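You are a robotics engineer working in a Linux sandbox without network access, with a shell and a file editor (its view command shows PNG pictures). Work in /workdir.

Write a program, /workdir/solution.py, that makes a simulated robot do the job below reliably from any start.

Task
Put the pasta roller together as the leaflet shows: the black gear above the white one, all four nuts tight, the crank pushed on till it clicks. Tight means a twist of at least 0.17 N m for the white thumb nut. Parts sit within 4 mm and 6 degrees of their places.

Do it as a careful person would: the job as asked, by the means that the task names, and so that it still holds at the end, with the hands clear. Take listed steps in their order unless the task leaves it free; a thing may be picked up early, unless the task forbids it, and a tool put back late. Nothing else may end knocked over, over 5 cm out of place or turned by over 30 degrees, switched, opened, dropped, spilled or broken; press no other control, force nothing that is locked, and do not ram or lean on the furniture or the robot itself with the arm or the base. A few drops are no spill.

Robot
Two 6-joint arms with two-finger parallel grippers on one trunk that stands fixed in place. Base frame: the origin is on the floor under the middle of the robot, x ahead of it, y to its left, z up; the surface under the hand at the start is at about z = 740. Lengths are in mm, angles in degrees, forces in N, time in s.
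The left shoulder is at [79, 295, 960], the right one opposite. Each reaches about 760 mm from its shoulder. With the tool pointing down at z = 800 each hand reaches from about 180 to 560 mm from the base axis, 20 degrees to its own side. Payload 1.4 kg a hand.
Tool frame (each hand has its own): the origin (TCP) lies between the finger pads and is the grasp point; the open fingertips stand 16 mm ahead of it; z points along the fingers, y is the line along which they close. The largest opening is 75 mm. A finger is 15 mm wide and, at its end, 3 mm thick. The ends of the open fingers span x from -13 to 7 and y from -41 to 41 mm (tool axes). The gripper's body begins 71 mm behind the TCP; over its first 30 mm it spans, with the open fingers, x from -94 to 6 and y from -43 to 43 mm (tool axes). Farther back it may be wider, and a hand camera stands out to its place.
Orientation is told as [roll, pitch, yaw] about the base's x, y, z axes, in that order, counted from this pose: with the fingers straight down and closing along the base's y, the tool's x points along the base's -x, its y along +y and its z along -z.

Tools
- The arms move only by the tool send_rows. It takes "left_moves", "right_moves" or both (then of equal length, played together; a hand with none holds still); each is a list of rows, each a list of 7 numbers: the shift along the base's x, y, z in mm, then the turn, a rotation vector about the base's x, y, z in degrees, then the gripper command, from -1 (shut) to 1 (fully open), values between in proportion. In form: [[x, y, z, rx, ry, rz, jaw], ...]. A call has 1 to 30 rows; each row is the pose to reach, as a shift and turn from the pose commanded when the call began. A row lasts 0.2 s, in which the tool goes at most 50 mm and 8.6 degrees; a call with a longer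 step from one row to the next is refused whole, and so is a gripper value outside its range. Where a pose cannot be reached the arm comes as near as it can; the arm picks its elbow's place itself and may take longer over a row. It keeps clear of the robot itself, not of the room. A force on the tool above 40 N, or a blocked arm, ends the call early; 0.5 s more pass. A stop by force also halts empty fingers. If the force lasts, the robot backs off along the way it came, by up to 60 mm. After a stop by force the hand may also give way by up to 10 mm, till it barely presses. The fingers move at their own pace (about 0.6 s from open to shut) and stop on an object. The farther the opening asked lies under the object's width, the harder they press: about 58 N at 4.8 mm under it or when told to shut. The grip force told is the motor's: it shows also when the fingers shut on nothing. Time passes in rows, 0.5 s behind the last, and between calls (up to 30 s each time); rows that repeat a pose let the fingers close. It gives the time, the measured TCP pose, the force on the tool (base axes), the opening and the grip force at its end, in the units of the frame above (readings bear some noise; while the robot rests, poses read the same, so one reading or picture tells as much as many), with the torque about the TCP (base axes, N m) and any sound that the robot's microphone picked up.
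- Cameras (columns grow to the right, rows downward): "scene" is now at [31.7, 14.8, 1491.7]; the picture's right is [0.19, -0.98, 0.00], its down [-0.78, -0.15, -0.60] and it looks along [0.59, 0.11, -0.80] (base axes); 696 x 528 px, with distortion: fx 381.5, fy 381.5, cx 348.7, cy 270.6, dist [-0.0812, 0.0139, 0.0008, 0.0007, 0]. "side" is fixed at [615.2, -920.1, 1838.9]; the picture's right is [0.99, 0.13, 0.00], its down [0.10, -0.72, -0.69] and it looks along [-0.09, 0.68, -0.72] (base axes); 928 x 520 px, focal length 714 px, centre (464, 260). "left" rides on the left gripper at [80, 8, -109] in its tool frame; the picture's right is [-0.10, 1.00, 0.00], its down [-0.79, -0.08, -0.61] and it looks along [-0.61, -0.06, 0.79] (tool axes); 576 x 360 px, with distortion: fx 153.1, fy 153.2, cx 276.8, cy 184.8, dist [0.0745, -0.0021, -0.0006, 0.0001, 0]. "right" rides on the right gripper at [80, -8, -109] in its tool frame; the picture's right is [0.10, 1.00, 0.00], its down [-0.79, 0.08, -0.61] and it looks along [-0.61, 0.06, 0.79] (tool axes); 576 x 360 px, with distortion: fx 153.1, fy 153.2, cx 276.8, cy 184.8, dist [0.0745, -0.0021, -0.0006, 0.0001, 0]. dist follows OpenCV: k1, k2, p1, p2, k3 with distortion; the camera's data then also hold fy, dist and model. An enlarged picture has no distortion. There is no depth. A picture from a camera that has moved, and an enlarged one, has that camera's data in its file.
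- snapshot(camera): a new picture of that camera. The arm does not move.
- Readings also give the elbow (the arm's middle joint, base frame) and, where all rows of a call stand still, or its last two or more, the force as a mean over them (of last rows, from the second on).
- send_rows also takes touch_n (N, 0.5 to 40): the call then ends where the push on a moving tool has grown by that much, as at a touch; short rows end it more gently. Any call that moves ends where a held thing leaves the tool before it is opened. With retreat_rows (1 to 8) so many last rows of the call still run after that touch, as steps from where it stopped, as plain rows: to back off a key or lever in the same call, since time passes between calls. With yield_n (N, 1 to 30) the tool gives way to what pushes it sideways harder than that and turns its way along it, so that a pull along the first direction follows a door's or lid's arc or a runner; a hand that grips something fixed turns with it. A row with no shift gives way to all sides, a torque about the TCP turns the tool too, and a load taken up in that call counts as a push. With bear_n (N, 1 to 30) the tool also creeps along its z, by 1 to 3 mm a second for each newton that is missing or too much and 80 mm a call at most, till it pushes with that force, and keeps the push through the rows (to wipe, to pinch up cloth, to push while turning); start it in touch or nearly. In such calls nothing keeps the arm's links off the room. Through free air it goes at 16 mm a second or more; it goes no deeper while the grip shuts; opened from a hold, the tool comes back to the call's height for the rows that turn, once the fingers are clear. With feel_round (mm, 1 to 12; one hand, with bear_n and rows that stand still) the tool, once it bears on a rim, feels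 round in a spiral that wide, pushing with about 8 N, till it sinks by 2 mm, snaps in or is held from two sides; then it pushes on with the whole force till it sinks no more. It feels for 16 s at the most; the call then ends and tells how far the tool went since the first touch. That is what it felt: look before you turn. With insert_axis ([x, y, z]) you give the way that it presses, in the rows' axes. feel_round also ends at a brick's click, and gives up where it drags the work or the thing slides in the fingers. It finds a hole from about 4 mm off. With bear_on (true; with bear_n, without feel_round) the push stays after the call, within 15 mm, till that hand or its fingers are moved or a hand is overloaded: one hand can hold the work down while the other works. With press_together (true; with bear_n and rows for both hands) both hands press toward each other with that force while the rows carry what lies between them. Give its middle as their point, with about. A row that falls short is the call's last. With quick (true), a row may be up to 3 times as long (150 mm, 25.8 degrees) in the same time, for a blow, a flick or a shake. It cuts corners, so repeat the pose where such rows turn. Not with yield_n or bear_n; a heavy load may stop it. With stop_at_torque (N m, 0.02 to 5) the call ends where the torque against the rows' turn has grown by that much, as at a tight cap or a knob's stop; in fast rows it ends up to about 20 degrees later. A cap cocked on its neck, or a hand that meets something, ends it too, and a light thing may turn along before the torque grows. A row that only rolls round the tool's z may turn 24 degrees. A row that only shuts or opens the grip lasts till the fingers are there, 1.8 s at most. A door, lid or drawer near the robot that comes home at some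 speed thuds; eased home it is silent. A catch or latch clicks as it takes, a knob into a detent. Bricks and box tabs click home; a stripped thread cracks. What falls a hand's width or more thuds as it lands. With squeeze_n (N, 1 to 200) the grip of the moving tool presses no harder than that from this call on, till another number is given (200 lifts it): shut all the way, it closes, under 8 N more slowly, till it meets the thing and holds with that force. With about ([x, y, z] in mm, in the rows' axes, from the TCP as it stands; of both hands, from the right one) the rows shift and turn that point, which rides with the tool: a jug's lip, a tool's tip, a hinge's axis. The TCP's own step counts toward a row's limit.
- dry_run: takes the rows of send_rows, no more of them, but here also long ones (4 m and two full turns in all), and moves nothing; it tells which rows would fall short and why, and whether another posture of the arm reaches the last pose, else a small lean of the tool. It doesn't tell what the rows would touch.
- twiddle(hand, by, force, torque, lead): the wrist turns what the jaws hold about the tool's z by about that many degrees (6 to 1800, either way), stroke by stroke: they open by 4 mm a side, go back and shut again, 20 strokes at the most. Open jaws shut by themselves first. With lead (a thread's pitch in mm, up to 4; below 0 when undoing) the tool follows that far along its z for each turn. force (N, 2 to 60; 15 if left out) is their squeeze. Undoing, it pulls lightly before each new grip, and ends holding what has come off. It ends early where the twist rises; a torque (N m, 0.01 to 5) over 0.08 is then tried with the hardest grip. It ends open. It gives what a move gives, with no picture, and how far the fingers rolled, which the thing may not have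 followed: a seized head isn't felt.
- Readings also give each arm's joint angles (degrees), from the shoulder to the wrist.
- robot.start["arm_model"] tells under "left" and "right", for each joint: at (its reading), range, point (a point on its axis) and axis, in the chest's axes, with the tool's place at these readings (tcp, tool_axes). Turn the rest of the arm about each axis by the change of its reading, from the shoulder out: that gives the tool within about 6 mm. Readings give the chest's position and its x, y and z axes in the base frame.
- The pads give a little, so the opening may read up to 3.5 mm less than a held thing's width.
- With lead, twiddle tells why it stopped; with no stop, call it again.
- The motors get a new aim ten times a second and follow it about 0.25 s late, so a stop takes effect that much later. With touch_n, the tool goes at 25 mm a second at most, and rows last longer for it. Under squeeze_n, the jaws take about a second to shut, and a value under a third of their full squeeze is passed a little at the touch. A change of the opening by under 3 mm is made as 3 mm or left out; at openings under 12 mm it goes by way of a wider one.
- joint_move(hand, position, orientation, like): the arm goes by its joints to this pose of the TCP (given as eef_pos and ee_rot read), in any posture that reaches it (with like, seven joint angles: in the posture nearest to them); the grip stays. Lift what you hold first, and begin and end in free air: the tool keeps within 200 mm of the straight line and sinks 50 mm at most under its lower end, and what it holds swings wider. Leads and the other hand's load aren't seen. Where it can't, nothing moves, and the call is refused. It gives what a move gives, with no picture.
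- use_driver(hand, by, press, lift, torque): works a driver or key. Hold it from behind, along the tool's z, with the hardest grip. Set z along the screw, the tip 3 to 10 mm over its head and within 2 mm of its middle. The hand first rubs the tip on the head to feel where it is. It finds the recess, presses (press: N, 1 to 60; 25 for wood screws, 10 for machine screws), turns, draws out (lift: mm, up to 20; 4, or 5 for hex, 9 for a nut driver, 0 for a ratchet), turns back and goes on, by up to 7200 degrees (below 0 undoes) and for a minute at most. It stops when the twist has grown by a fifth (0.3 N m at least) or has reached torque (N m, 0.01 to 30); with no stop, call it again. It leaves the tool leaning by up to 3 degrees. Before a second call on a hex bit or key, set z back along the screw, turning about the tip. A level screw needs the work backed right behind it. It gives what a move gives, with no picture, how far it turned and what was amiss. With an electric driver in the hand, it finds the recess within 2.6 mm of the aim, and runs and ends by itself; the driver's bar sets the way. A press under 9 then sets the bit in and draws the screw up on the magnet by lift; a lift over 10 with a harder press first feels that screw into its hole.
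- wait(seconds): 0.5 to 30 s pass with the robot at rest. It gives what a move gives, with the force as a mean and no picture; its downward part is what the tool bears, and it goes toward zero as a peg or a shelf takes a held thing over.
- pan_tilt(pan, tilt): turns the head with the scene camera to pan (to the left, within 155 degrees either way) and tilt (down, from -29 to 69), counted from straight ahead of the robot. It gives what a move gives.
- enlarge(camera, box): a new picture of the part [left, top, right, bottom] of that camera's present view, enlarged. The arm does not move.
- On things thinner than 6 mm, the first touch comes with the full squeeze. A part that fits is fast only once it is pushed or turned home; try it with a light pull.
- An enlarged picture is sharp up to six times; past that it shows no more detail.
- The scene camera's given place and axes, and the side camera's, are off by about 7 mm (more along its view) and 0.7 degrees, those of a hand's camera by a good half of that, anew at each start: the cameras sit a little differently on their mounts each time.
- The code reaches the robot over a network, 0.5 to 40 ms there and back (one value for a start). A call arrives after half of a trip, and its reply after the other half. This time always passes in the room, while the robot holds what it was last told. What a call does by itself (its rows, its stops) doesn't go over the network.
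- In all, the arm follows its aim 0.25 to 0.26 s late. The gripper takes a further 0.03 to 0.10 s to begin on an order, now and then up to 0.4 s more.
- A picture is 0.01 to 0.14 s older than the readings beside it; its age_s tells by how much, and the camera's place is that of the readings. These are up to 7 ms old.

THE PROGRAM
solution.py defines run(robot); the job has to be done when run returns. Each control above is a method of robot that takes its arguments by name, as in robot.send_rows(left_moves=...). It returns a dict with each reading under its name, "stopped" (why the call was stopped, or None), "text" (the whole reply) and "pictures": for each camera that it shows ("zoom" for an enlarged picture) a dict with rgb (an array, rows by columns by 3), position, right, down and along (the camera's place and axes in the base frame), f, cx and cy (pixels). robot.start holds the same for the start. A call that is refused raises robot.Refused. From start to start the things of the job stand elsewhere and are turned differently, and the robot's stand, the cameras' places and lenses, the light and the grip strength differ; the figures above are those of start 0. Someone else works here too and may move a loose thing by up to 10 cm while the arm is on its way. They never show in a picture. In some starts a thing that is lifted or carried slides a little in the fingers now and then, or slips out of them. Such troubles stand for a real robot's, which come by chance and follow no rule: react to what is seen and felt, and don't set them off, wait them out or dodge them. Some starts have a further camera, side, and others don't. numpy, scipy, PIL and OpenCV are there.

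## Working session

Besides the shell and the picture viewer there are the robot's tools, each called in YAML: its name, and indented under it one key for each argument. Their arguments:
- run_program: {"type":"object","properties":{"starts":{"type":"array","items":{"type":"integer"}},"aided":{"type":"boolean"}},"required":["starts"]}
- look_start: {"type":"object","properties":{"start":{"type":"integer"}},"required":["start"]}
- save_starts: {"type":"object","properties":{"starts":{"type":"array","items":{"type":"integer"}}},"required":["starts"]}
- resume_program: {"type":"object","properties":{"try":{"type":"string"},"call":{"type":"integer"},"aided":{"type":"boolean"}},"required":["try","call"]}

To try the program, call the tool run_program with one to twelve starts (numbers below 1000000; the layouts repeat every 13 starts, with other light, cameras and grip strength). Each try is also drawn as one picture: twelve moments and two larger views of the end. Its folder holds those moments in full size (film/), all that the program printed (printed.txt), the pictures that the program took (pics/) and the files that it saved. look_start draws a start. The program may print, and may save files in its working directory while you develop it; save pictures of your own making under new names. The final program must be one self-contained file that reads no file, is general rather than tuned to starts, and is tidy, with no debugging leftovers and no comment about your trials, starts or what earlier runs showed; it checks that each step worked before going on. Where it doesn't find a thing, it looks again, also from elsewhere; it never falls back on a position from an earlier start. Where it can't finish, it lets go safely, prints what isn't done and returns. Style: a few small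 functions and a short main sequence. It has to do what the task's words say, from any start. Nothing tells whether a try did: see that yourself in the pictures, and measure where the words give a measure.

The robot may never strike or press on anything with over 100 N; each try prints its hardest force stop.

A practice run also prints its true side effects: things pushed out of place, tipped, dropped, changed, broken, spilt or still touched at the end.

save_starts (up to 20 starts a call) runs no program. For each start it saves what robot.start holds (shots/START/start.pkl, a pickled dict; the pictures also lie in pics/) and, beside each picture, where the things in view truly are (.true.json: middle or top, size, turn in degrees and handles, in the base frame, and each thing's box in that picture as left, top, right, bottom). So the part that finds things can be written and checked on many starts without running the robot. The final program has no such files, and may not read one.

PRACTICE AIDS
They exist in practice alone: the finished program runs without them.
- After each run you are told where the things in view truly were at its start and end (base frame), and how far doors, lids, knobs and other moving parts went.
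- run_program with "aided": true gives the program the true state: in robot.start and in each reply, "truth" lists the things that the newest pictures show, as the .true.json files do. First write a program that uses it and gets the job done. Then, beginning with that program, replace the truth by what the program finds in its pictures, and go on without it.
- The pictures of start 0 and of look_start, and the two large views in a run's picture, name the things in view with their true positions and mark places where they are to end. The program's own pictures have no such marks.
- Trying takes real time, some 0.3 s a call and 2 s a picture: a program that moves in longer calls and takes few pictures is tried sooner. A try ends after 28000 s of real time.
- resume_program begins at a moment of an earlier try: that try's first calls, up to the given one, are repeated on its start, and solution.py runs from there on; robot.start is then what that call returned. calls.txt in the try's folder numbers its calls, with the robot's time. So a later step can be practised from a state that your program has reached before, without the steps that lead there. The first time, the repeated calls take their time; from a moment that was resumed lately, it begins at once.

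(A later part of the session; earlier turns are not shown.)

```bash
cd /workdir && wc -l src/*.py && cat src/a_kin.py src/b_shape.py
```

```text
  128 src/a_kin.py
  146 src/b_shape.py
  142 src/c_parts.py
  280 src/d_vision.py
  194 src/e_bench.py
  222 src/f_arm.py
  164 src/g_plan.py
  470 src/h_job.py
  126 src/zdev.py
   39 src/zexp.py
 1911 total
"""Puts the pasta roller together, in the order of the leaflet.

The head's camera finds the parts by their edges. The hands' cameras measure where each hand truly is and how
a part sits in it. Lengths are in mm and angles in degrees; a pose is a 4 x 4 matrix.
"""
from collections import namedtuple
from contextlib import suppress
from functools import cached_property, lru_cache, partial
from itertools import combinations, product

import cv2
import numpy as np
from scipy.linalg import block_diag
from scipy.ndimage import maximum_filter
from scipy.spatial import ConvexHull
from scipy.spatial.transform import Rotation

X, Y, Z = np.eye(3)
SIGNS = (-1, 1)
TABLE_Z = 740


class Setback(Exception):
    """A step did not work, and may be tried again."""


# ---------------------------------------------------------------- poses

def turn(vector):
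    return cv2.Rodrigues(np.radians(np.asarray(vector, float)))[0]


def turn_of(matrix):
    return Rotation.from_matrix(matrix[:3, :3]).as_rotvec(degrees=True)


def pose(place=(0, 0, 0), axes=np.eye(3)):
    result = np.eye(4)
    result[:3, :3], result[:3, 3] = axes, place
    return result


def turned(vector):
    return pose(axes=turn(vector))


def inverse(a):
    return pose(-a[:3, :3].T @ a[:3, 3], a[:3, :3].T)


def apply(a, points):
    return np.asarray(points, float) @ a[:3, :3].T + a[:3, 3]


def difference(a, b):
    """Shift and turn that lead from pose a to pose b, in the axes of a."""
    step = inverse(a) @ b
    return np.r_[step[:3, 3], turn_of(step)]


def nudged(a, step):
    return a @ pose(step[:3], turn(step[3:]))


def length(v):
    return np.linalg.norm(v, axis=-1)


def unit(v):
    return v / np.maximum(length(v), 1e-9)[..., None]


def stride(a, b):
    """How far two poses are apart, where a degree counts as 5.8 mm."""
    step = difference(a, b)
    return max(length(step[:3]), 5.8 * length(step[3:]))


def between(a, b, step):
    """Poses on the straight way from a to b, without a."""
    count = int(stride(a, b) / step) + 1
    return [nudged(a, difference(a, b) * k / count) for k in range(1, count + 1)]


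# ---------------------------------------------------------------- an arm's kinematics, from its shoulder

DOWN = np.diag([-1.0, 1.0, -1.0])
SHOULDERS = {side: np.array([60, 300 * side, 960]) for side in SIGNS}
UPPER_ARM, FOREARM, WRIST, HAND = 264.0, np.array([245.0, 0, 60]), 74.0, np.array([44.0, 0, 166.3])
JOINT_RANGE = np.array([[-100, -60, 25.3, -87, -87, -117], [100, 117, 174, 87, 87, 117]])


def joints_for(tools):
    """Joint angles that give these tool poses, or come as near as the arm is long."""
    axes = tools[..., :3, :3] @ DOWN
    x, y, z = np.moveaxis(tools[..., :3, 3] - tools[..., :3, :3] @ HAND, -1, 0)
    swing = np.arctan2(y, x)
    cos, sin = np.cos(swing)[..., None], np.sin(swing)[..., None]
    outward, sideways = cos * axes[..., 0, :] + sin * axes[..., 1, :], cos * axes[..., 1, :] - sin * axes[..., 0, :]
    pitch = np.arctan2(outward[..., 2], axes[..., 2, 2])
    out, up, fore = np.hypot(x, y) - 20 + WRIST * np.sin(pitch), z + WRIST * np.cos(pitch), length(FOREARM)
    cosine = np.clip((out ** 2 + up ** 2 - UPPER_ARM ** 2 - fore ** 2) / (2 * UPPER_ARM * fore), -1, 0.98)
    bend = np.arccos(cosine)
    shoulder = np.arctan2(out, up) - np.arctan2(fore * np.sin(bend), UPPER_ARM + fore * cosine)
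    elbow = bend + np.arctan2(FOREARM[2], FOREARM[0])
    lean, roll = -np.arcsin(np.clip(sideways[..., 2], -1, 1)), np.arctan2(sideways[..., 0], sideways[..., 1])
    return np.degrees(np.stack([swing, shoulder, elbow, pitch - shoulder - elbow + np.pi, lean, roll], -1))


def chain(q):
    """The tool's pose, and a point and the direction of each joint's axis."""
    links = [(0 * Z, Z, q[0]), (20 * X, Y, q[1]), (UPPER_ARM * Z, Y, q[2] - 90),
             (FOREARM, Y, q[3] - 90), (-WRIST * Z, X, q[4]), (0 * Z, Z, q[5])]
    at, points, axes = np.eye(4), [], []
    for offset, axis, angle in links:
        at = at @ pose(offset, turn(axis * angle))
        points.append(at[:3, 3])
        axes.append(at[:3, :3] @ axis)
    return at @ pose(DOWN @ HAND, DOWN), np.array(points), np.array(axes)


def raised(q, rise):
    """Joint angles with the hand so much higher, tilted outward and then drawn in as far as the arm needs that."""
    tool, (outward, sideways, _) = pose(max(rise, 0) * Z) @ chain(q)[0], turn(q[0] * Z).T
    tries = joints_for(np.array([pose(tool[:3, 3] - 3 * max(k - 10, 0) * outward, turn(-min(k, 10 + k / 4) * sideways) @ tool[:3, :3])
                                 for k in range(60)]))
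    easy = (tries[:, 2] > min(q[2], 40) - 0.1) & (tries[:, 3] < max(q[3], 86) + 0.1)
    return np.clip(tries[easy.argmax()], *JOINT_RANGE)


# ---------------------------------------------------------------- shapes and bodies

def spokes(axis, count):
    angles = np.linspace(0, 2 * np.pi, count, endpoint=False)[:, None]
    return np.cos(angles) * np.roll(axis, 1) + np.sin(angles) * np.roll(axis, 2)


class Shape:
    """A union of convex solids, with points sampled along its edges."""

    def __init__(self, step):
        self.step, self.solids, self.corners = step, [], []
        self.samples = []  # rows: point, direction, radius (on the axis of something round), 1 on a hole's rim

    def line(self, a, b, radius=0.0):
        a, b = np.asarray(a, float), np.asarray(b, float)
        count = int(length(b - a) / self.step + 0.44)
        for share in (np.arange(count) + 0.5) / max(count, 1):
            for way in SIGNS if radius else (1,):
                self.samples.append([*(a + share * (b - a)), *(way * unit(b - a)), radius, 0])

    def ring(self, centre, axis, radius, hole=False):
        for spoke in spokes(axis, max(12, int(6.3 * radius / self.step))):
            self.samples.append([*(centre + radius * spoke), *np.cross(axis, spoke), 0, hole])

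    def hull(self, points):
        self.corners.append(np.asarray(points, float))
        self.solids.append(np.unique(ConvexHull(points).equations.round(5), axis=0))

    def loft(self, near, far, rims=(0, 1)):
        """The solid between two outlines."""
        outlines = np.array([near, far], float)
        self.hull(np.vstack(outlines))
        for k in range(len(near)):
            self.line(*outlines[:, k])
            for rim in rims:
                self.line(outlines[rim, k - 1], outlines[rim, k])

    def box(self, xs, ys, zs):
        self.loft(*[[(xs[i], ys[j], z) for i, j in ((0, 0), (0, 1), (1, 1), (1, 0))] for z in zs])
        return self

    def soft_box(self, xs, ys, zs, radius):
        """A box with rounded edges."""
        core = np.array(list(product(*[(min(span) + radius, max(span) - radius) for span in (xs, ys, zs)])))
        bulges = unit(np.array([v for v in product((-1.0, 0, 1), repeat=3) if 0 < np.abs(v).sum() < 3]))
        self.hull((core[:, None] + radius * bulges).reshape(-1, 3))
        for a, b in combinations(core, 2):
            if np.count_nonzero(a - b) == 1:
                self.line(a, b, radius)
        return self

    def rod(self, centre, axis, ends, radius, outlined=True):
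        a, b = (np.asarray(centre, float) + end * axis for end in ends)
        rim = radius * spokes(axis, 20 if radius > 6.3 else 12)
        self.hull(np.r_[a + rim, b + rim])
        if outlined:
            self.line(a, b, radius)
            self.ring(a, axis, radius)
            self.ring(b, axis, radius)
        return self

    def finish(self):
        self.planes, self.vertices = np.vstack(self.solids), np.vstack(self.corners)
        self.firsts = np.cumsum([0] + [len(solid) for solid in self.solids[:-1]])
        self.samples = np.array(self.samples).reshape(-1, 8)
        self.half = np.ptp(self.vertices, axis=0) / 2
        self.middle = self.vertices.min(0) + self.half
        skin = np.vstack([self.vertices] + [self.edges(np.array(eye))[0] for eye in product((-1e6, 1e3, 1e6), repeat=3)])
        self.skin = skin[np.unique(skin // 3, axis=0, return_index=True)[1]]
        return self

    def edges(self, eye):
        """Edge points and their directions, as seen from this eye."""
        points, directions, radii = self.samples[:, :3], self.samples[:, 3:6], self.samples[:, 6:7]
        across = eye - points
        across -= directions * (across * directions).sum(1, keepdims=True)
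        sine = np.clip(radii / np.maximum(length(across), 1e-6)[:, None], 0, 1)
        across = unit(across)
        return points + radii * (sine * across + np.sqrt(1 - sine ** 2) * np.cross(directions, across)), directions

    def distance(self, points):
        """At least how far points lie outside the shape; below 0 inside."""
        result = (np.abs(points - self.middle) - self.half).max(1)
        near = result < 60
        heights = points[near] @ self.planes[:, :3].T + self.planes[:, 3]
        result[near] = np.maximum.reduceat(heights, self.firsts, axis=1).min(1)
        return result

    def cast(self, eye, rays, margin=0.0):
        """How far each ray goes till it meets the shape (grown by the margin), and the normal there."""
        reach, normals = np.full(len(rays), np.inf), np.zeros((len(rays), 3))
        for solid in self.solids:
            slope = solid[:, :3] @ rays.T
            slope[np.abs(slope) < 1e-9] = 1e-9
            crossing = (margin - solid[:, :3] @ eye - solid[:, 3])[:, None] / slope
            entering = np.where(slope < 0, crossing, 0)
            enter = entering.max(0)
            hit = np.flatnonzero((enter < np.where(slope > 0, crossing, np.inf).min(0)) & (enter < reach))
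            reach[hit], normals[hit] = enter[hit], solid[entering[:, hit].argmax(0), :3]
        return reach, normals


class Body:
    """A shape at a pose, which is counted from its carrier if it has one."""

    def __init__(self, shape, at, carrier=None, name=""):
        self.shape, self.local, self.carrier, self.name = shape, at, carrier, name

    @property
    def pose(self):
        return self.local if self.carrier is None else self.carrier.pose @ self.local

    @property
    def middle(self):
        return apply(self.pose, self.shape.middle)

    @property
    def vertices(self):
        return apply(self.pose, self.shape.vertices)

    def put_on(self, carrier):
        at = self.pose
        self.carrier, self.local = carrier, at if carrier is None else inverse(carrier.pose) @ at

    def rides_on(self, other):
        return self is other or (self.carrier is not None and self.carrier.rides_on(other))


def without(bodies, *left_out):
    return [body for body in bodies if body not in left_out]


def clearance(bodies, others):
    """About how near the bodies come to the others, up to 20 mm; below 0 where they overlap."""
    least = 20
    for pair in product(bodies, others):
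        for a, b in (pair, pair[::-1]):
            to_a = inverse(a.pose) @ b.pose
            if (np.abs(apply(to_a, b.shape.middle) - a.shape.middle)
                    - a.shape.half - np.abs(to_a[:3, :3]) @ b.shape.half).max() > least:
                break
            least = min(least, a.shape.distance(apply(to_a, b.shape.skin)).min())
    return least
```

```bash
cd /workdir && cat src/c_parts.py
```

```text
# ---------------------------------------------------------------- the parts and the hand
# Each part has x along the rollers, toward the crank, and z up, as it sits in the finished machine.

def frame_shape():
    s = Shape(3).soft_box((-99.6, 99.6), (-92.7, 92.7), (4.2, 13.6), 2.8)
    s.hull(list(product((-80, 80), (-75, 75), (0, 5))))
    for a in SIGNS:
        s.box((a * 72.05, a * 87.9), (-10.6, 10.6), (13.6, 46.1))
        s.box((a * 55.8, a * 58.6), (-26.7, 26.7), (13.6, 17.9))
        s.box((-55.8, 55.8), (a * 23.9, a * 26.7), (13.6, 17.9))
    for a, b in product(SIGNS, SIGNS):
        post = ((10.6, 13.6), (45.8, 13.6), (35.9, 115), (12.2, 115), (10.6, 111.2))
        s.loft(*[[(a * x, b * y, z) for y, z in post] for x in (72.05, 87.9)])
        s.rod((a * 80, b * 25, 0), Z, (115, 137), 2.85)
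        for xs in ((54.2, 57.1), (61.8, 64.7)):
            s.box(a * np.array(xs), (b * 31.3, b * 88.7), (13.6, 22.1))
        for ys in ((31.3, 34.2), (85.8, 88.7)):
            s.box((a * 57.1, a * 61.8), b * np.array(ys), (13.6, 22.1))
    return s.finish()


def tray_shape():
    """The wall's cut gives how far out and how high: the rim's two edges, the middle of the rounded foot, and the rest."""
    s, cut = Shape(2), ((2.7, 20), (5.35, 20), (1.35, 4), (5.35, 4), (4.2, 1.15), (1.35, 0), (2.7, 3))
    cuts = [[np.sign(spoke) * (49.85, 17.8, 0) + out * spoke + z * Z for out, z in cut] for spoke in spokes(Z, 12) @ turn(15 * Z)]
    for before, after in zip(cuts, cuts[1:] + cuts[:1]):
        s.hull(before + after)
        for a, b, radius in zip(before, after, (0, 0, 4)):
            s.line(a, b, radius)
    s.hull(list(product((-50, 50), (-18, 18), (0, 3))))
    return s.finish()


def table_shape():
    s = Shape(2.5).box((-61, 61), (-25, 25), (56.2, 74))
    for a in SIGNS:
        s.box((a * 58.1, a * 61), (-25, 25), (0, 56.2))
    return s.finish()


def block_shape():
    s = Shape(1.5).box((-11.6, 11.6), (-6.3, 6.3), (0, 21))
    for b in SIGNS:
        s.box((-8.6, 8.6), (b * 6.3, b * 10.05), (0, 34))
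        for a in SIGNS:
            s.box((a * 8.6, a * 11.6), (b * 6.3, b * 14), (0, 34))
    return s.finish()


def roller_shape(shaft_end):
    s = Shape(2).rod(0 * X, X, (-66.9, 66.9), 16).rod(0 * X, X, (-95.3, shaft_end), 6)
    return s.rod(0 * X, X, (-104, -95.3), 17, outlined=False).finish()


def bridge_shape():
    s = Shape(1.5).box((-8.85, 8.85), (-36.9, 36.9), (0.1, 10))
    for b in SIGNS:
        s.ring(np.array([0, b * 25.05, 10]), Z, 3.75, hole=True)
    return s.finish()


def nut_shape():
    s = Shape(0.8).rod(0 * Z, Z, (5.3, 16), 11.65).rod(0 * Z, Z, (0, 5.3), 7, outlined=False)
    for z in (0, 16):
        s.ring(z * Z, Z, 3.18, hole=True)
    return s.finish()


def crank_shape():
    """The bore opens at the origin, and the arm points along y."""
    s = Shape(1.5).rod(0 * X, X, (0, 24.7), 10.95).box((17.1, 23.9), (0, 66.6), (-5.6, 5.6))
    s.ring(0 * X, X, 6.2, hole=True)
    s.rod(60.7 * Y, X, (26, 72), 11, outlined=False)
    s.line((32, 60.7, 0), (68, 60.7, 0), 11)
    s.ring(np.array([72, 60.7, 0]), X, 9.5)
    return s.finish()


def cradle_shape():
    """The bars and chocks that a roller lies on, in the roller's axes."""
    s = Shape(3)
    for xs in ((-51, -39), (39, 51)):
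        for ys, top in (((-27, 27), -15.5), ((-20, -15), -7), ((15, 20), -7)):
            s.hull(list(product(xs, ys, (-20.5, top))))
    return s.finish()


def finger_shape(side):
    """In the tool's axes, with the pad at y = 0. A cut gives z, the two edges' x and the two faces' y."""
    cuts = [(16, 7, -3, 0, 2.9), (13.5, 7, -6, -0.2, 3.5), (-11.3, 7.4, -28, 0.8, 7.8), (-48, 7.6, -61.4, 3.1, 23),
            (-52, 7.6, -94, 3.3, 24), (-68, 7.6, -94, 3.3, 24)]
    cuts = [[(x, side * y, z) for x, y in ((a, inner), (a, outer), (b, outer), (b, inner))]
            for z, a, b, inner, outer in cuts]
    s = Shape(2)
    for k in range(3):
        s.loft(cuts[k], cuts[k + 1], rims=() if k else (0,))
    s.hull(np.vstack(cuts[3:]))
    return s.finish()


FINGERS = [finger_shape(side) for side in SIGNS]
CRADLE = cradle_shape()
PALM = Shape(6).box((-94, 7), (-45, 45), (-92, -66)).finish()
MOTOR = Shape(12).rod(-44 * X, Z, (-260, -92), 42).finish()
CAMERA_MOUNT = Shape(6).box((-15, 85), (-14, 14), (-140, -118)).box((72, 114), (-24, 24), (-148, -104)).finish()
FURNITURE = [Body(Shape(400).box((150, 950), (-550, 750), (-300, 0)).finish(), pose(TABLE_Z * Z)),
             Body(Shape(20).box((-100, 178), (-450, 450), (0, 138)).finish(), pose(TABLE_Z * Z))]


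def hand_bodies(tool, opening):
    """Fingers, palm, wrist and camera mount, riding on the tool."""
    fingers = [Body(shape, pose(side * opening / 2 * Y), tool) for shape, side in zip(FINGERS, SIGNS)]
    return fingers + [Body(shape, pose(), tool) for shape in (PALM, MOTOR, CAMERA_MOUNT)]


# rests: the ways it can lie (a turn from upright), each with the turn about the vertical after which it looks the same
# twins: the turns that leave it as good as before
# pinches: where it can be held (middle, closing axis, width), the first ones being those to fit it by
# weight: in N; tipping: the turn after which it falls from its side onto its foot
Kind = namedtuple("Kind", "shape count rests twins pinches weight tipping", defaults=((), (), 0, 0))
UPRIGHT, HALF_TURNS = (0, 0, 0), [0 * Z, 180 * Z]
ROLLS = [angle * X for angle in range(-60, 61, 20)]
KINDS = {
    "frame": Kind(frame_shape(), 1, {UPRIGHT: 180}, [0 * Z], [((a * 80, -27, 66), X, 16) for a in SIGNS]),
    "mat": Kind(Shape(5).soft_box((-150, 150), (-135, 135), (0, 8), 3.8).finish(), 2, {UPRIGHT: 180}),
    "feed table": Kind(table_shape(), 2, {UPRIGHT: 180, (90, 0, 0): 360, (180, 0, 0): 180}, HALF_TURNS,
                       [((x, 0, 66), Y, 50) for x in (0, -25, 25)] + [((a * 59.5, 0, 25), X, 3) for a in SIGNS], 0.8, 78),
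    "black roller": Kind(roller_shape(111.5), 1, {UPRIGHT: 360}, ROLLS, [((x, 0, 0), Y, 32) for x in (0, -15, 15)], 3.5),
    "white roller": Kind(roller_shape(93.8), 1, {UPRIGHT: 360}, ROLLS, [((x, 0, 0), Y, 32) for x in (0, -15, 15)], 3.5),
    "tray": Kind(tray_shape(), 1, {UPRIGHT: 180}, HALF_TURNS,
                 [((x, 0, 15), Y, 46) for x in (0, -20, 20, -35, 35)] + [((a * 54, 0, 15), X, 2) for a in SIGNS]),
    "crank": Kind(crank_shape(), 1, {UPRIGHT: 360, (180, 0, 0): 360}, [angle * X for angle in range(0, 360, 30)],
                  [((20.5, y, 0), X, 7) for y in (24, 32)], 0.5),
    "bridge": Kind(bridge_shape(), 2, {UPRIGHT: 180, (0, 90, 0): 180}, HALF_TURNS,
                   [((0, y, 6), X, 18) for y in (0, -13, 13, -20, 20, -27, 27)] + [((0, 0, 5), Z, 10)], 0.5, 50),
    "block": Kind(block_shape(), 4, {UPRIGHT: 180, (90, 0, 0): 360, (0, 90, 0): 360, (180, 0, 0): 180}, HALF_TURNS,
                  [((0, 0, 22), X, 23), ((0, 0, 22), Y, 28)], 0.9, 75),
    "nut": Kind(nut_shape(), 4, {UPRIGHT: 1, (180, 0, 0): 1, (90, 0, 0): 360}, [a * Z for a in range(0, 360, 30)],
                [((0, 0, 11), spoke, 23.5) for spoke in spokes(Z, 12)[:6]], 0, 75),
}
```

```bash
cd /workdir && cat src/d_vision.py
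```

```text
# ---------------------------------------------------------------- fitting shapes to pictures

WORK_REACH = 725  # from a shoulder; beyond it stands the leaflet with its drawings of the parts


def camera_pose(picture):
    u, _, v = np.linalg.svd(np.c_[picture["right"], picture["down"], picture["along"]])
    return pose(picture["position"], u @ v)


class View:
    """A picture, and the body that is its camera."""

    def __init__(self, picture, camera):
        self.camera, self.f, self.centre = camera, picture["f"], np.array([picture["cx"], picture["cy"]])
        image = cv2.GaussianBlur(np.asarray(picture["rgb"], np.float32), (0, 0), 0.8)
        self.glare = max(float(np.mean(image.min(2) > 248)) - 0.1, 0)  # how much of it is washed out
        self.image = image + 6 * self.glare * np.maximum(image - 244, 0)
        self.size = np.array(self.image.shape[1::-1])

    def project(self, points):
        local = apply(inverse(self.camera.pose), points)
        return local[..., :2] / np.maximum(local[..., 2:], 1) * self.f + self.centre

    def enlarged(self, robot, points, border):
        """A new, enlarged view of these points."""
        pixels = np.clip(self.project(points), self.centre - 0.9 * self.f, self.centre + 0.9 * self.f)
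        middle, half = (pixels.min(0) + pixels.max(0)) / 2, ((np.ptp(pixels, axis=0) / 2 + border) / self.size).max() * self.size
        box = np.clip([middle - half, middle + half], 0, self.size)
        reply = robot.enlarge(camera=self.camera.name, box=box.astype(int).ravel().tolist())
        return View(reply["pictures"]["zoom"], self.camera)

    def scale(self, point):
        """Pixels to a mm."""
        return self.f / length(point - self.camera.pose[:3, 3])

    def shows(self, points):
        pixels = self.project(points)
        return ((pixels > 4) & (pixels < self.size - 5)).all(-1)

    def hidden(self, points, body, margin):
        """Which of the points this body hides."""
        box, pixels = self.project(body.vertices), self.project(points)
        near = np.flatnonzero(((pixels > box.min(0) - 10) & (pixels < box.max(0) + 10)).all(1))
        result = np.zeros(len(points), bool)
        if len(near):
            eye = apply(inverse(body.pose), self.camera.pose[:3, 3])
            sight = apply(inverse(body.pose), points[near]) - eye
            result[near] = body.shape.cast(eye, unit(sight), margin)[0] < length(sight) - 3 * max(margin, 0)
        return result

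    def sample(self, pixels):
        flat = pixels.reshape(len(pixels), -1, 2).astype(np.float32)
        values = cv2.remap(self.image, flat, None, cv2.INTER_LINEAR, borderMode=cv2.BORDER_REPLICATE)
        return values.reshape(*pixels.shape[:-1], 3)

    @cached_property
    def edge_maps(self):
        """For eight directions, how surely a sharp edge across that direction lies at each pixel."""
        image = cv2.GaussianBlur(self.image, (0, 0), 0.9)
        gx, gy = cv2.Sobel(image, -1, 1, 0, scale=0.125), cv2.Sobel(image, -1, 0, 1, scale=0.125)
        xx, xy, yy = (gx * gx).sum(2), (gx * gy).sum(2), (gy * gy).sum(2)
        shading = sum(np.square(cv2.GaussianBlur(slope, (0, 0), 2.5)).sum(2) for slope in (gx, gy))
        sharp = np.maximum(np.sqrt(xx + yy) - np.sqrt(shading), 0) ** 2
        return np.square([np.maximum((xx - yy) * cos + 2 * xy * sin, 0) / (xx + yy + 1) * sharp / (sharp + 3)
                          for cos, sin, _ in spokes(Z, 8).astype(np.float32)])


def widened(maps, slack):
    """Edge maps that also take an edge so many pixels away."""
    disc = cv2.getStructuringElement(cv2.MORPH_ELLIPSE, (2 * int(0.6 * slack) + 1,) * 2)
    return np.array([cv2.GaussianBlur(cv2.dilate(edges, disc), (0, 0), max(1.2, 0.6 * slack)) for edges in maps])


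class Outline:
    """The edges of one body that show in one view, and the edges found near them in the picture."""

    def __init__(self, view, body, others=()):
        self.view, self.body = view, body
        eye = apply(inverse(body.pose), view.camera.pose[:3, 3])
        points, directions = body.shape.edges(eye)
        world = apply(body.pose, points)
        sideways = np.cross(unit(points - eye), directions)
        index = np.flatnonzero(view.shows(world) & (length(sideways) > 0.25))
        for other in dict.fromkeys([body, *others]):
            index = index[~view.hidden(world[index], other, 0.5 if other.shape in FINGERS and other != body else -0.1)]
        sight = points[index] - eye
        beside = unit(sideways[index]) * np.maximum(0.3, 1.2 * length(sight) / view.f)[:, None]
        (near, face), (far, other_face) = (body.shape.cast(eye, unit(sight + way * beside)) for way in SIGNS)
        hole = body.shape.samples[index, 7] > 0
        crease = hole | (((face * other_face).sum(1) < 0.75) & (np.minimum(near, far) < np.inf))
        self.outer = (np.isinf(near + far) | hole)[crease]
        self.index = index[crease]
        self.points, self.directions = points[self.index], directions[self.index]

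    def pixels(self, ahead=0.0):
        return self.view.project(apply(self.body.pose, self.points + ahead * self.directions))

    def aim(self):
        """Notes where each sample lies in the picture, and which way its edge runs."""
        self.origins = self.pixels()
        self.tangents = unit(self.pixels(0.1) - self.origins)
        self.normals = self.tangents[:, ::-1] * [1, -1]
        self.bins = np.round(np.arctan2(self.normals[:, 1], self.normals[:, 0]) / np.pi * 8).astype(int) % 8
        return self

    def search(self, reach):
        """Lists the picture's edges across each sample, up to reach pixels away."""
        self.aim()
        steps = np.arange(-int(reach) - 2, int(reach) + 3)
        grid = (self.origins[:, None, None] + steps[:, None, None] * self.normals[:, None, None]
                + np.array([-3, -1.5, 0, 1.5, 3])[:, None] * self.tangents[:, None, None])
        profile = self.view.sample(grid).mean(2)
        slope = length(profile[:, 2:] - profile[:, :-2]) / 2
        before, here, after = slope[:, :-2], slope[:, 1:-1], slope[:, 2:]
        peak = (here > before) & (here >= after) & (here > 2.0)
        self.offsets = steps[2:-2] + peak * 0.5 * (before - after) / np.minimum(before + after - 2 * here, -1e-6)
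        self.strengths = peak * here

    def travel(self):
        """How far each sample has moved across its edge since it was noted."""
        return ((self.pixels() - self.origins) * self.normals).sum(1)

    def match(self, spread):
        """Distance of each sample from its likeliest edge, and the weight of that match."""
        gaps = self.travel()[:, None] - self.offsets
        best = np.arange(len(gaps)), (self.strengths * np.exp(-0.5 * (gaps / max(spread, 1.5)) ** 2)).argmax(1)
        trust = np.where(self.outer | (spread < 2), 1, 0.15) * np.exp(-0.5 * (gaps[best] / spread) ** 2)
        return gaps[best], trust * self.strengths[best] ** 2 / (self.strengths[best] ** 2 + 16)

    def support(self):
        """The share of the samples that lie on an edge of the picture, where lengthwise and crosswise count alike."""
        matched = self.normals.T * self.match(1.0)[1] @ self.normals
        return np.trace(np.linalg.solve(self.normals.T @ self.normals + 2 * np.eye(2), matched)) / 2

    def gradients(self):
        """The samples in the room, and the change of each gap as its sample moves."""
        world, camera = apply(self.body.pose, self.points), self.view.camera.pose
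        local = apply(inverse(camera), world)
        inward = -(self.normals * local[:, :2]).sum(1) / local[:, 2]
        return world, np.c_[self.normals, inward] * (self.view.f / local[:, 2:]) @ camera[:3, :3].T

    def jacobian(self, bodies):
        """The change of each gap as each of these bodies is nudged."""
        world, gradient = self.gradients()
        blocks = []
        for body in bodies:
            axes = (self.body.rides_on(body) - self.view.camera.rides_on(body)) * body.pose[:3, :3]
            blocks += [gradient @ axes, np.radians(np.cross(world - body.pose[:3, 3], gradient)) @ axes]
        return np.hstack(blocks)


def outlines(view, bodies, others):
    found = [Outline(view, body, others) for body in bodies if view.shows(apply(body.pose, body.shape.skin)).any()]
    return [outline for outline in found if len(outline.points) > 3]


def leeway(spreads, body=None, pivot=None):
    """The covariance of a body's pose that may shift and turn so much: by its own axes, or by those of a pivot."""
    to_body = pose() if body is None else inverse(body.pose) @ pivot
    carry = block_diag(to_body[:3, :3], to_body[:3, :3])
    carry[:3, 3:] = np.radians(np.cross(to_body[:3, 3], to_body[:3, :3], axis=0))
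    return carry @ np.diag(np.square(spreads)) @ carry.T


def lying(body, shift, spin, uneven=0.0):
    """The leeway of a body that lies on something level, or on something uneven by so many mm."""
    lean = 0.02 + uneven / 3
    return leeway([shift, shift, 0.05 + uneven / 2, lean, lean, spin], body, pose(body.middle))


class Fit:
    """Moves the loose bodies, each within its leeway, till the seen bodies match the views."""

    def __init__(self, views, seen, loose, others=()):
        self.views, self.seen, self.others = views, seen, [*seen, *others]
        self.loose, self.priors = list(loose), [body.local for body in loose]
        self.stiffness = block_diag(*[np.linalg.inv(spread) for spread in loose.values()])
        self.trace()

    def trace(self):
        self.outlines = [outline for view in self.views for outline in outlines(view, self.seen, self.others)]

    def step(self, matches, noise):
        drift = np.concatenate([difference(prior, body.local) for prior, body in zip(self.priors, self.loose)])
        self.hessian, slope = self.stiffness, self.stiffness @ drift
        for outline, gaps, weights in matches:
            jacobian = outline.jacobian(self.loose)
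            weighted = jacobian.T * weights / noise ** 2
            self.hessian, slope = self.hessian + weighted @ jacobian, slope + weighted @ gaps
        for body, change in zip(self.loose, np.linalg.solve(self.hessian, -slope).reshape(-1, 6)):
            body.local = nudged(body.local, change)

    def refine(self, spreads=(5, 3, 1.8, 1.0)):
        for spread in spreads:
            for outline in self.outlines:
                outline.search(2.5 * spread + 2)
            for _ in range(3):
                self.step([(o, *o.match(spread)) for o in self.outlines], 1.5 * spread)
        return self

    def score(self, body=None):
        """The share of the edge samples that lie on an edge of the picture, allowing for glare: of all of them, or of
        those of one body and what it carries."""
        weights = np.concatenate([np.zeros(5)] + [o.match(1.0)[1] for o in self.outlines if not body or o.body.rides_on(body)])
        return weights.mean() / (1 - 0.6 * self.views[0].glare)

    def likely_moves(self):
        """Shifts and turns in the picture that lay the outlines on its edges, told as each sample's travel."""
        origins, normals, bins = (np.concatenate([getattr(o.aim(), name) for o in self.outlines])
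                                  for name in ("origins", "normals", "bins"))
        view, swirl = self.views[0], (origins - origins.mean(0))[:, ::-1] * [1, -1]
        swirl /= length(swirl).mean()
        moves = np.c_[(swirl * normals).sum(1), normals[:, ::-1]]
        gains = np.linalg.pinv(moves) @ np.vstack([outline.jacobian(self.loose) for outline in self.outlines])
        twist, *shifts = 2.5 * np.sqrt(np.diag(gains @ np.linalg.inv(self.stiffness) @ gains.T))
        reach = int(np.clip(max(shifts), 8, 110))
        slack = max(2, reach // 25)
        maps = np.pad(widened(view.edge_maps, slack), ((0, 0), (reach, reach), (reach, reach)), constant_values=0.1)
        twists = np.linspace(-twist, twist, 2 * int(min(twist / slack / 1.5, 4)) + 3)
        votes, some = np.zeros((len(twists), 2 * reach + 1, 2 * reach + 1), np.float32), slice(0, None, len(bins) // 300 + 1)
        for twist, tally in zip(twists, votes):
            for (u, v), k in zip(np.clip(origins + twist * swirl, 0, view.size - 1)[some].round().astype(int), bins[some]):
                tally += maps[k, v:v + 2 * reach + 1, u:u + 2 * reach + 1]
        likeliest = [(twists[k], v - reach, u - reach) for k, v, u in peaks(votes, (3, 7, 7), 4)]
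        return [moves @ move for move in [*likeliest, *(likeliest[0] + 6 * spokes(X, 4))]]

    def seek(self):
        """Tries the likeliest moves, and keeps the one that ends best."""
        begin, results = [body.local for body in self.loose], []
        for travel in self.likely_moves() if self.outlines else ():
            self.restore(begin)
            wanted = np.split(travel, np.cumsum([len(outline.aim().points) for outline in self.outlines]))
            for _ in range(2):
                self.step([(o, o.travel() - way, np.ones(len(way))) for o, way in zip(self.outlines, wanted)], 30)
            results.append((self.refine((3.5, 2, 1.2)).score(), [body.local for body in self.loose]))
        self.restore(max(results, key=lambda result: result[0], default=(0, begin))[1])
        self.trace()
        return self.refine((2, 1))

    def restore(self, poses):
        for body, at in zip(self.loose, poses):
            body.local = at


def peaks(votes, apart, count):
    """Where the votes are highest, best first."""
    places = np.argwhere((votes >= maximum_filter(votes, apart)) & (votes > 0.62 * votes.max()))
    return places[np.argsort(-votes[tuple(places.T)])[:count]]


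def known_edges(view, things):
    """For eight directions, where in the view the edges of these things run."""
    marks = np.zeros((8, *view.size[::-1]), np.uint8)
    for outline in outlines(view, things, things):
        ends = (outline.pixels(way * outline.body.shape.step).round().astype(int).tolist() for way in SIGNS)
        for k, a, b in zip(outline.aim().bins, *ends):
            cv2.line(marks[k], a, b, 1, 6)
    return marks | np.roll(marks, 1, axis=0) | np.roll(marks, -1, axis=0)


def guesses(view, centre, reach, known, shape, stances, count):
    """The poses, each a stance moved to within reach of the centre, at which a shape best meets unknown edges."""
    step = max(1.2, np.sqrt(np.sort(shape.half)[1:].prod()) / 12)
    size, corner = int(2 * reach / step), centre - reach * (X + Y)
    maps = widened(view.edge_maps * (1 - np.float32(0.85) * known), step * view.scale(centre))
    lens = np.c_[view.f * X, view.f * Y, [*view.centre, 1]] @ inverse(view.camera.pose)[:3]
    votes = np.zeros((len(stances), size, size), np.float32)
    for stance, tally in zip(stances, votes):
        outline = Outline(view, Body(shape, pose(centre) @ stance)).aim()
        weights = np.cumsum(1 + 2.0 * outline.outer)
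        for k in np.searchsorted(weights, np.linspace(0, weights[-1], 60)) if len(weights) else ():
            grid_to_picture = lens @ np.c_[[step, 0, 0, 0], [0, step, 0, 0], [*corner + apply(stance, outline.points[k]), 1]]
            tally += cv2.warpPerspective(maps[outline.bins[k]], grid_to_picture, (size, size),
                                         flags=cv2.INTER_NEAREST | cv2.WARP_INVERSE_MAP)
    places = corner + step * np.stack(np.meshgrid(range(size), range(size)), -1) @ [X, Y]
    votes *= np.any([length(places - shoulder) < WORK_REACH for shoulder in SHOULDERS.values()], axis=0)
    return [pose(places[j, i]) @ stances[k] for k, j, i in peaks(votes, (3, 9, 9), count)]
```

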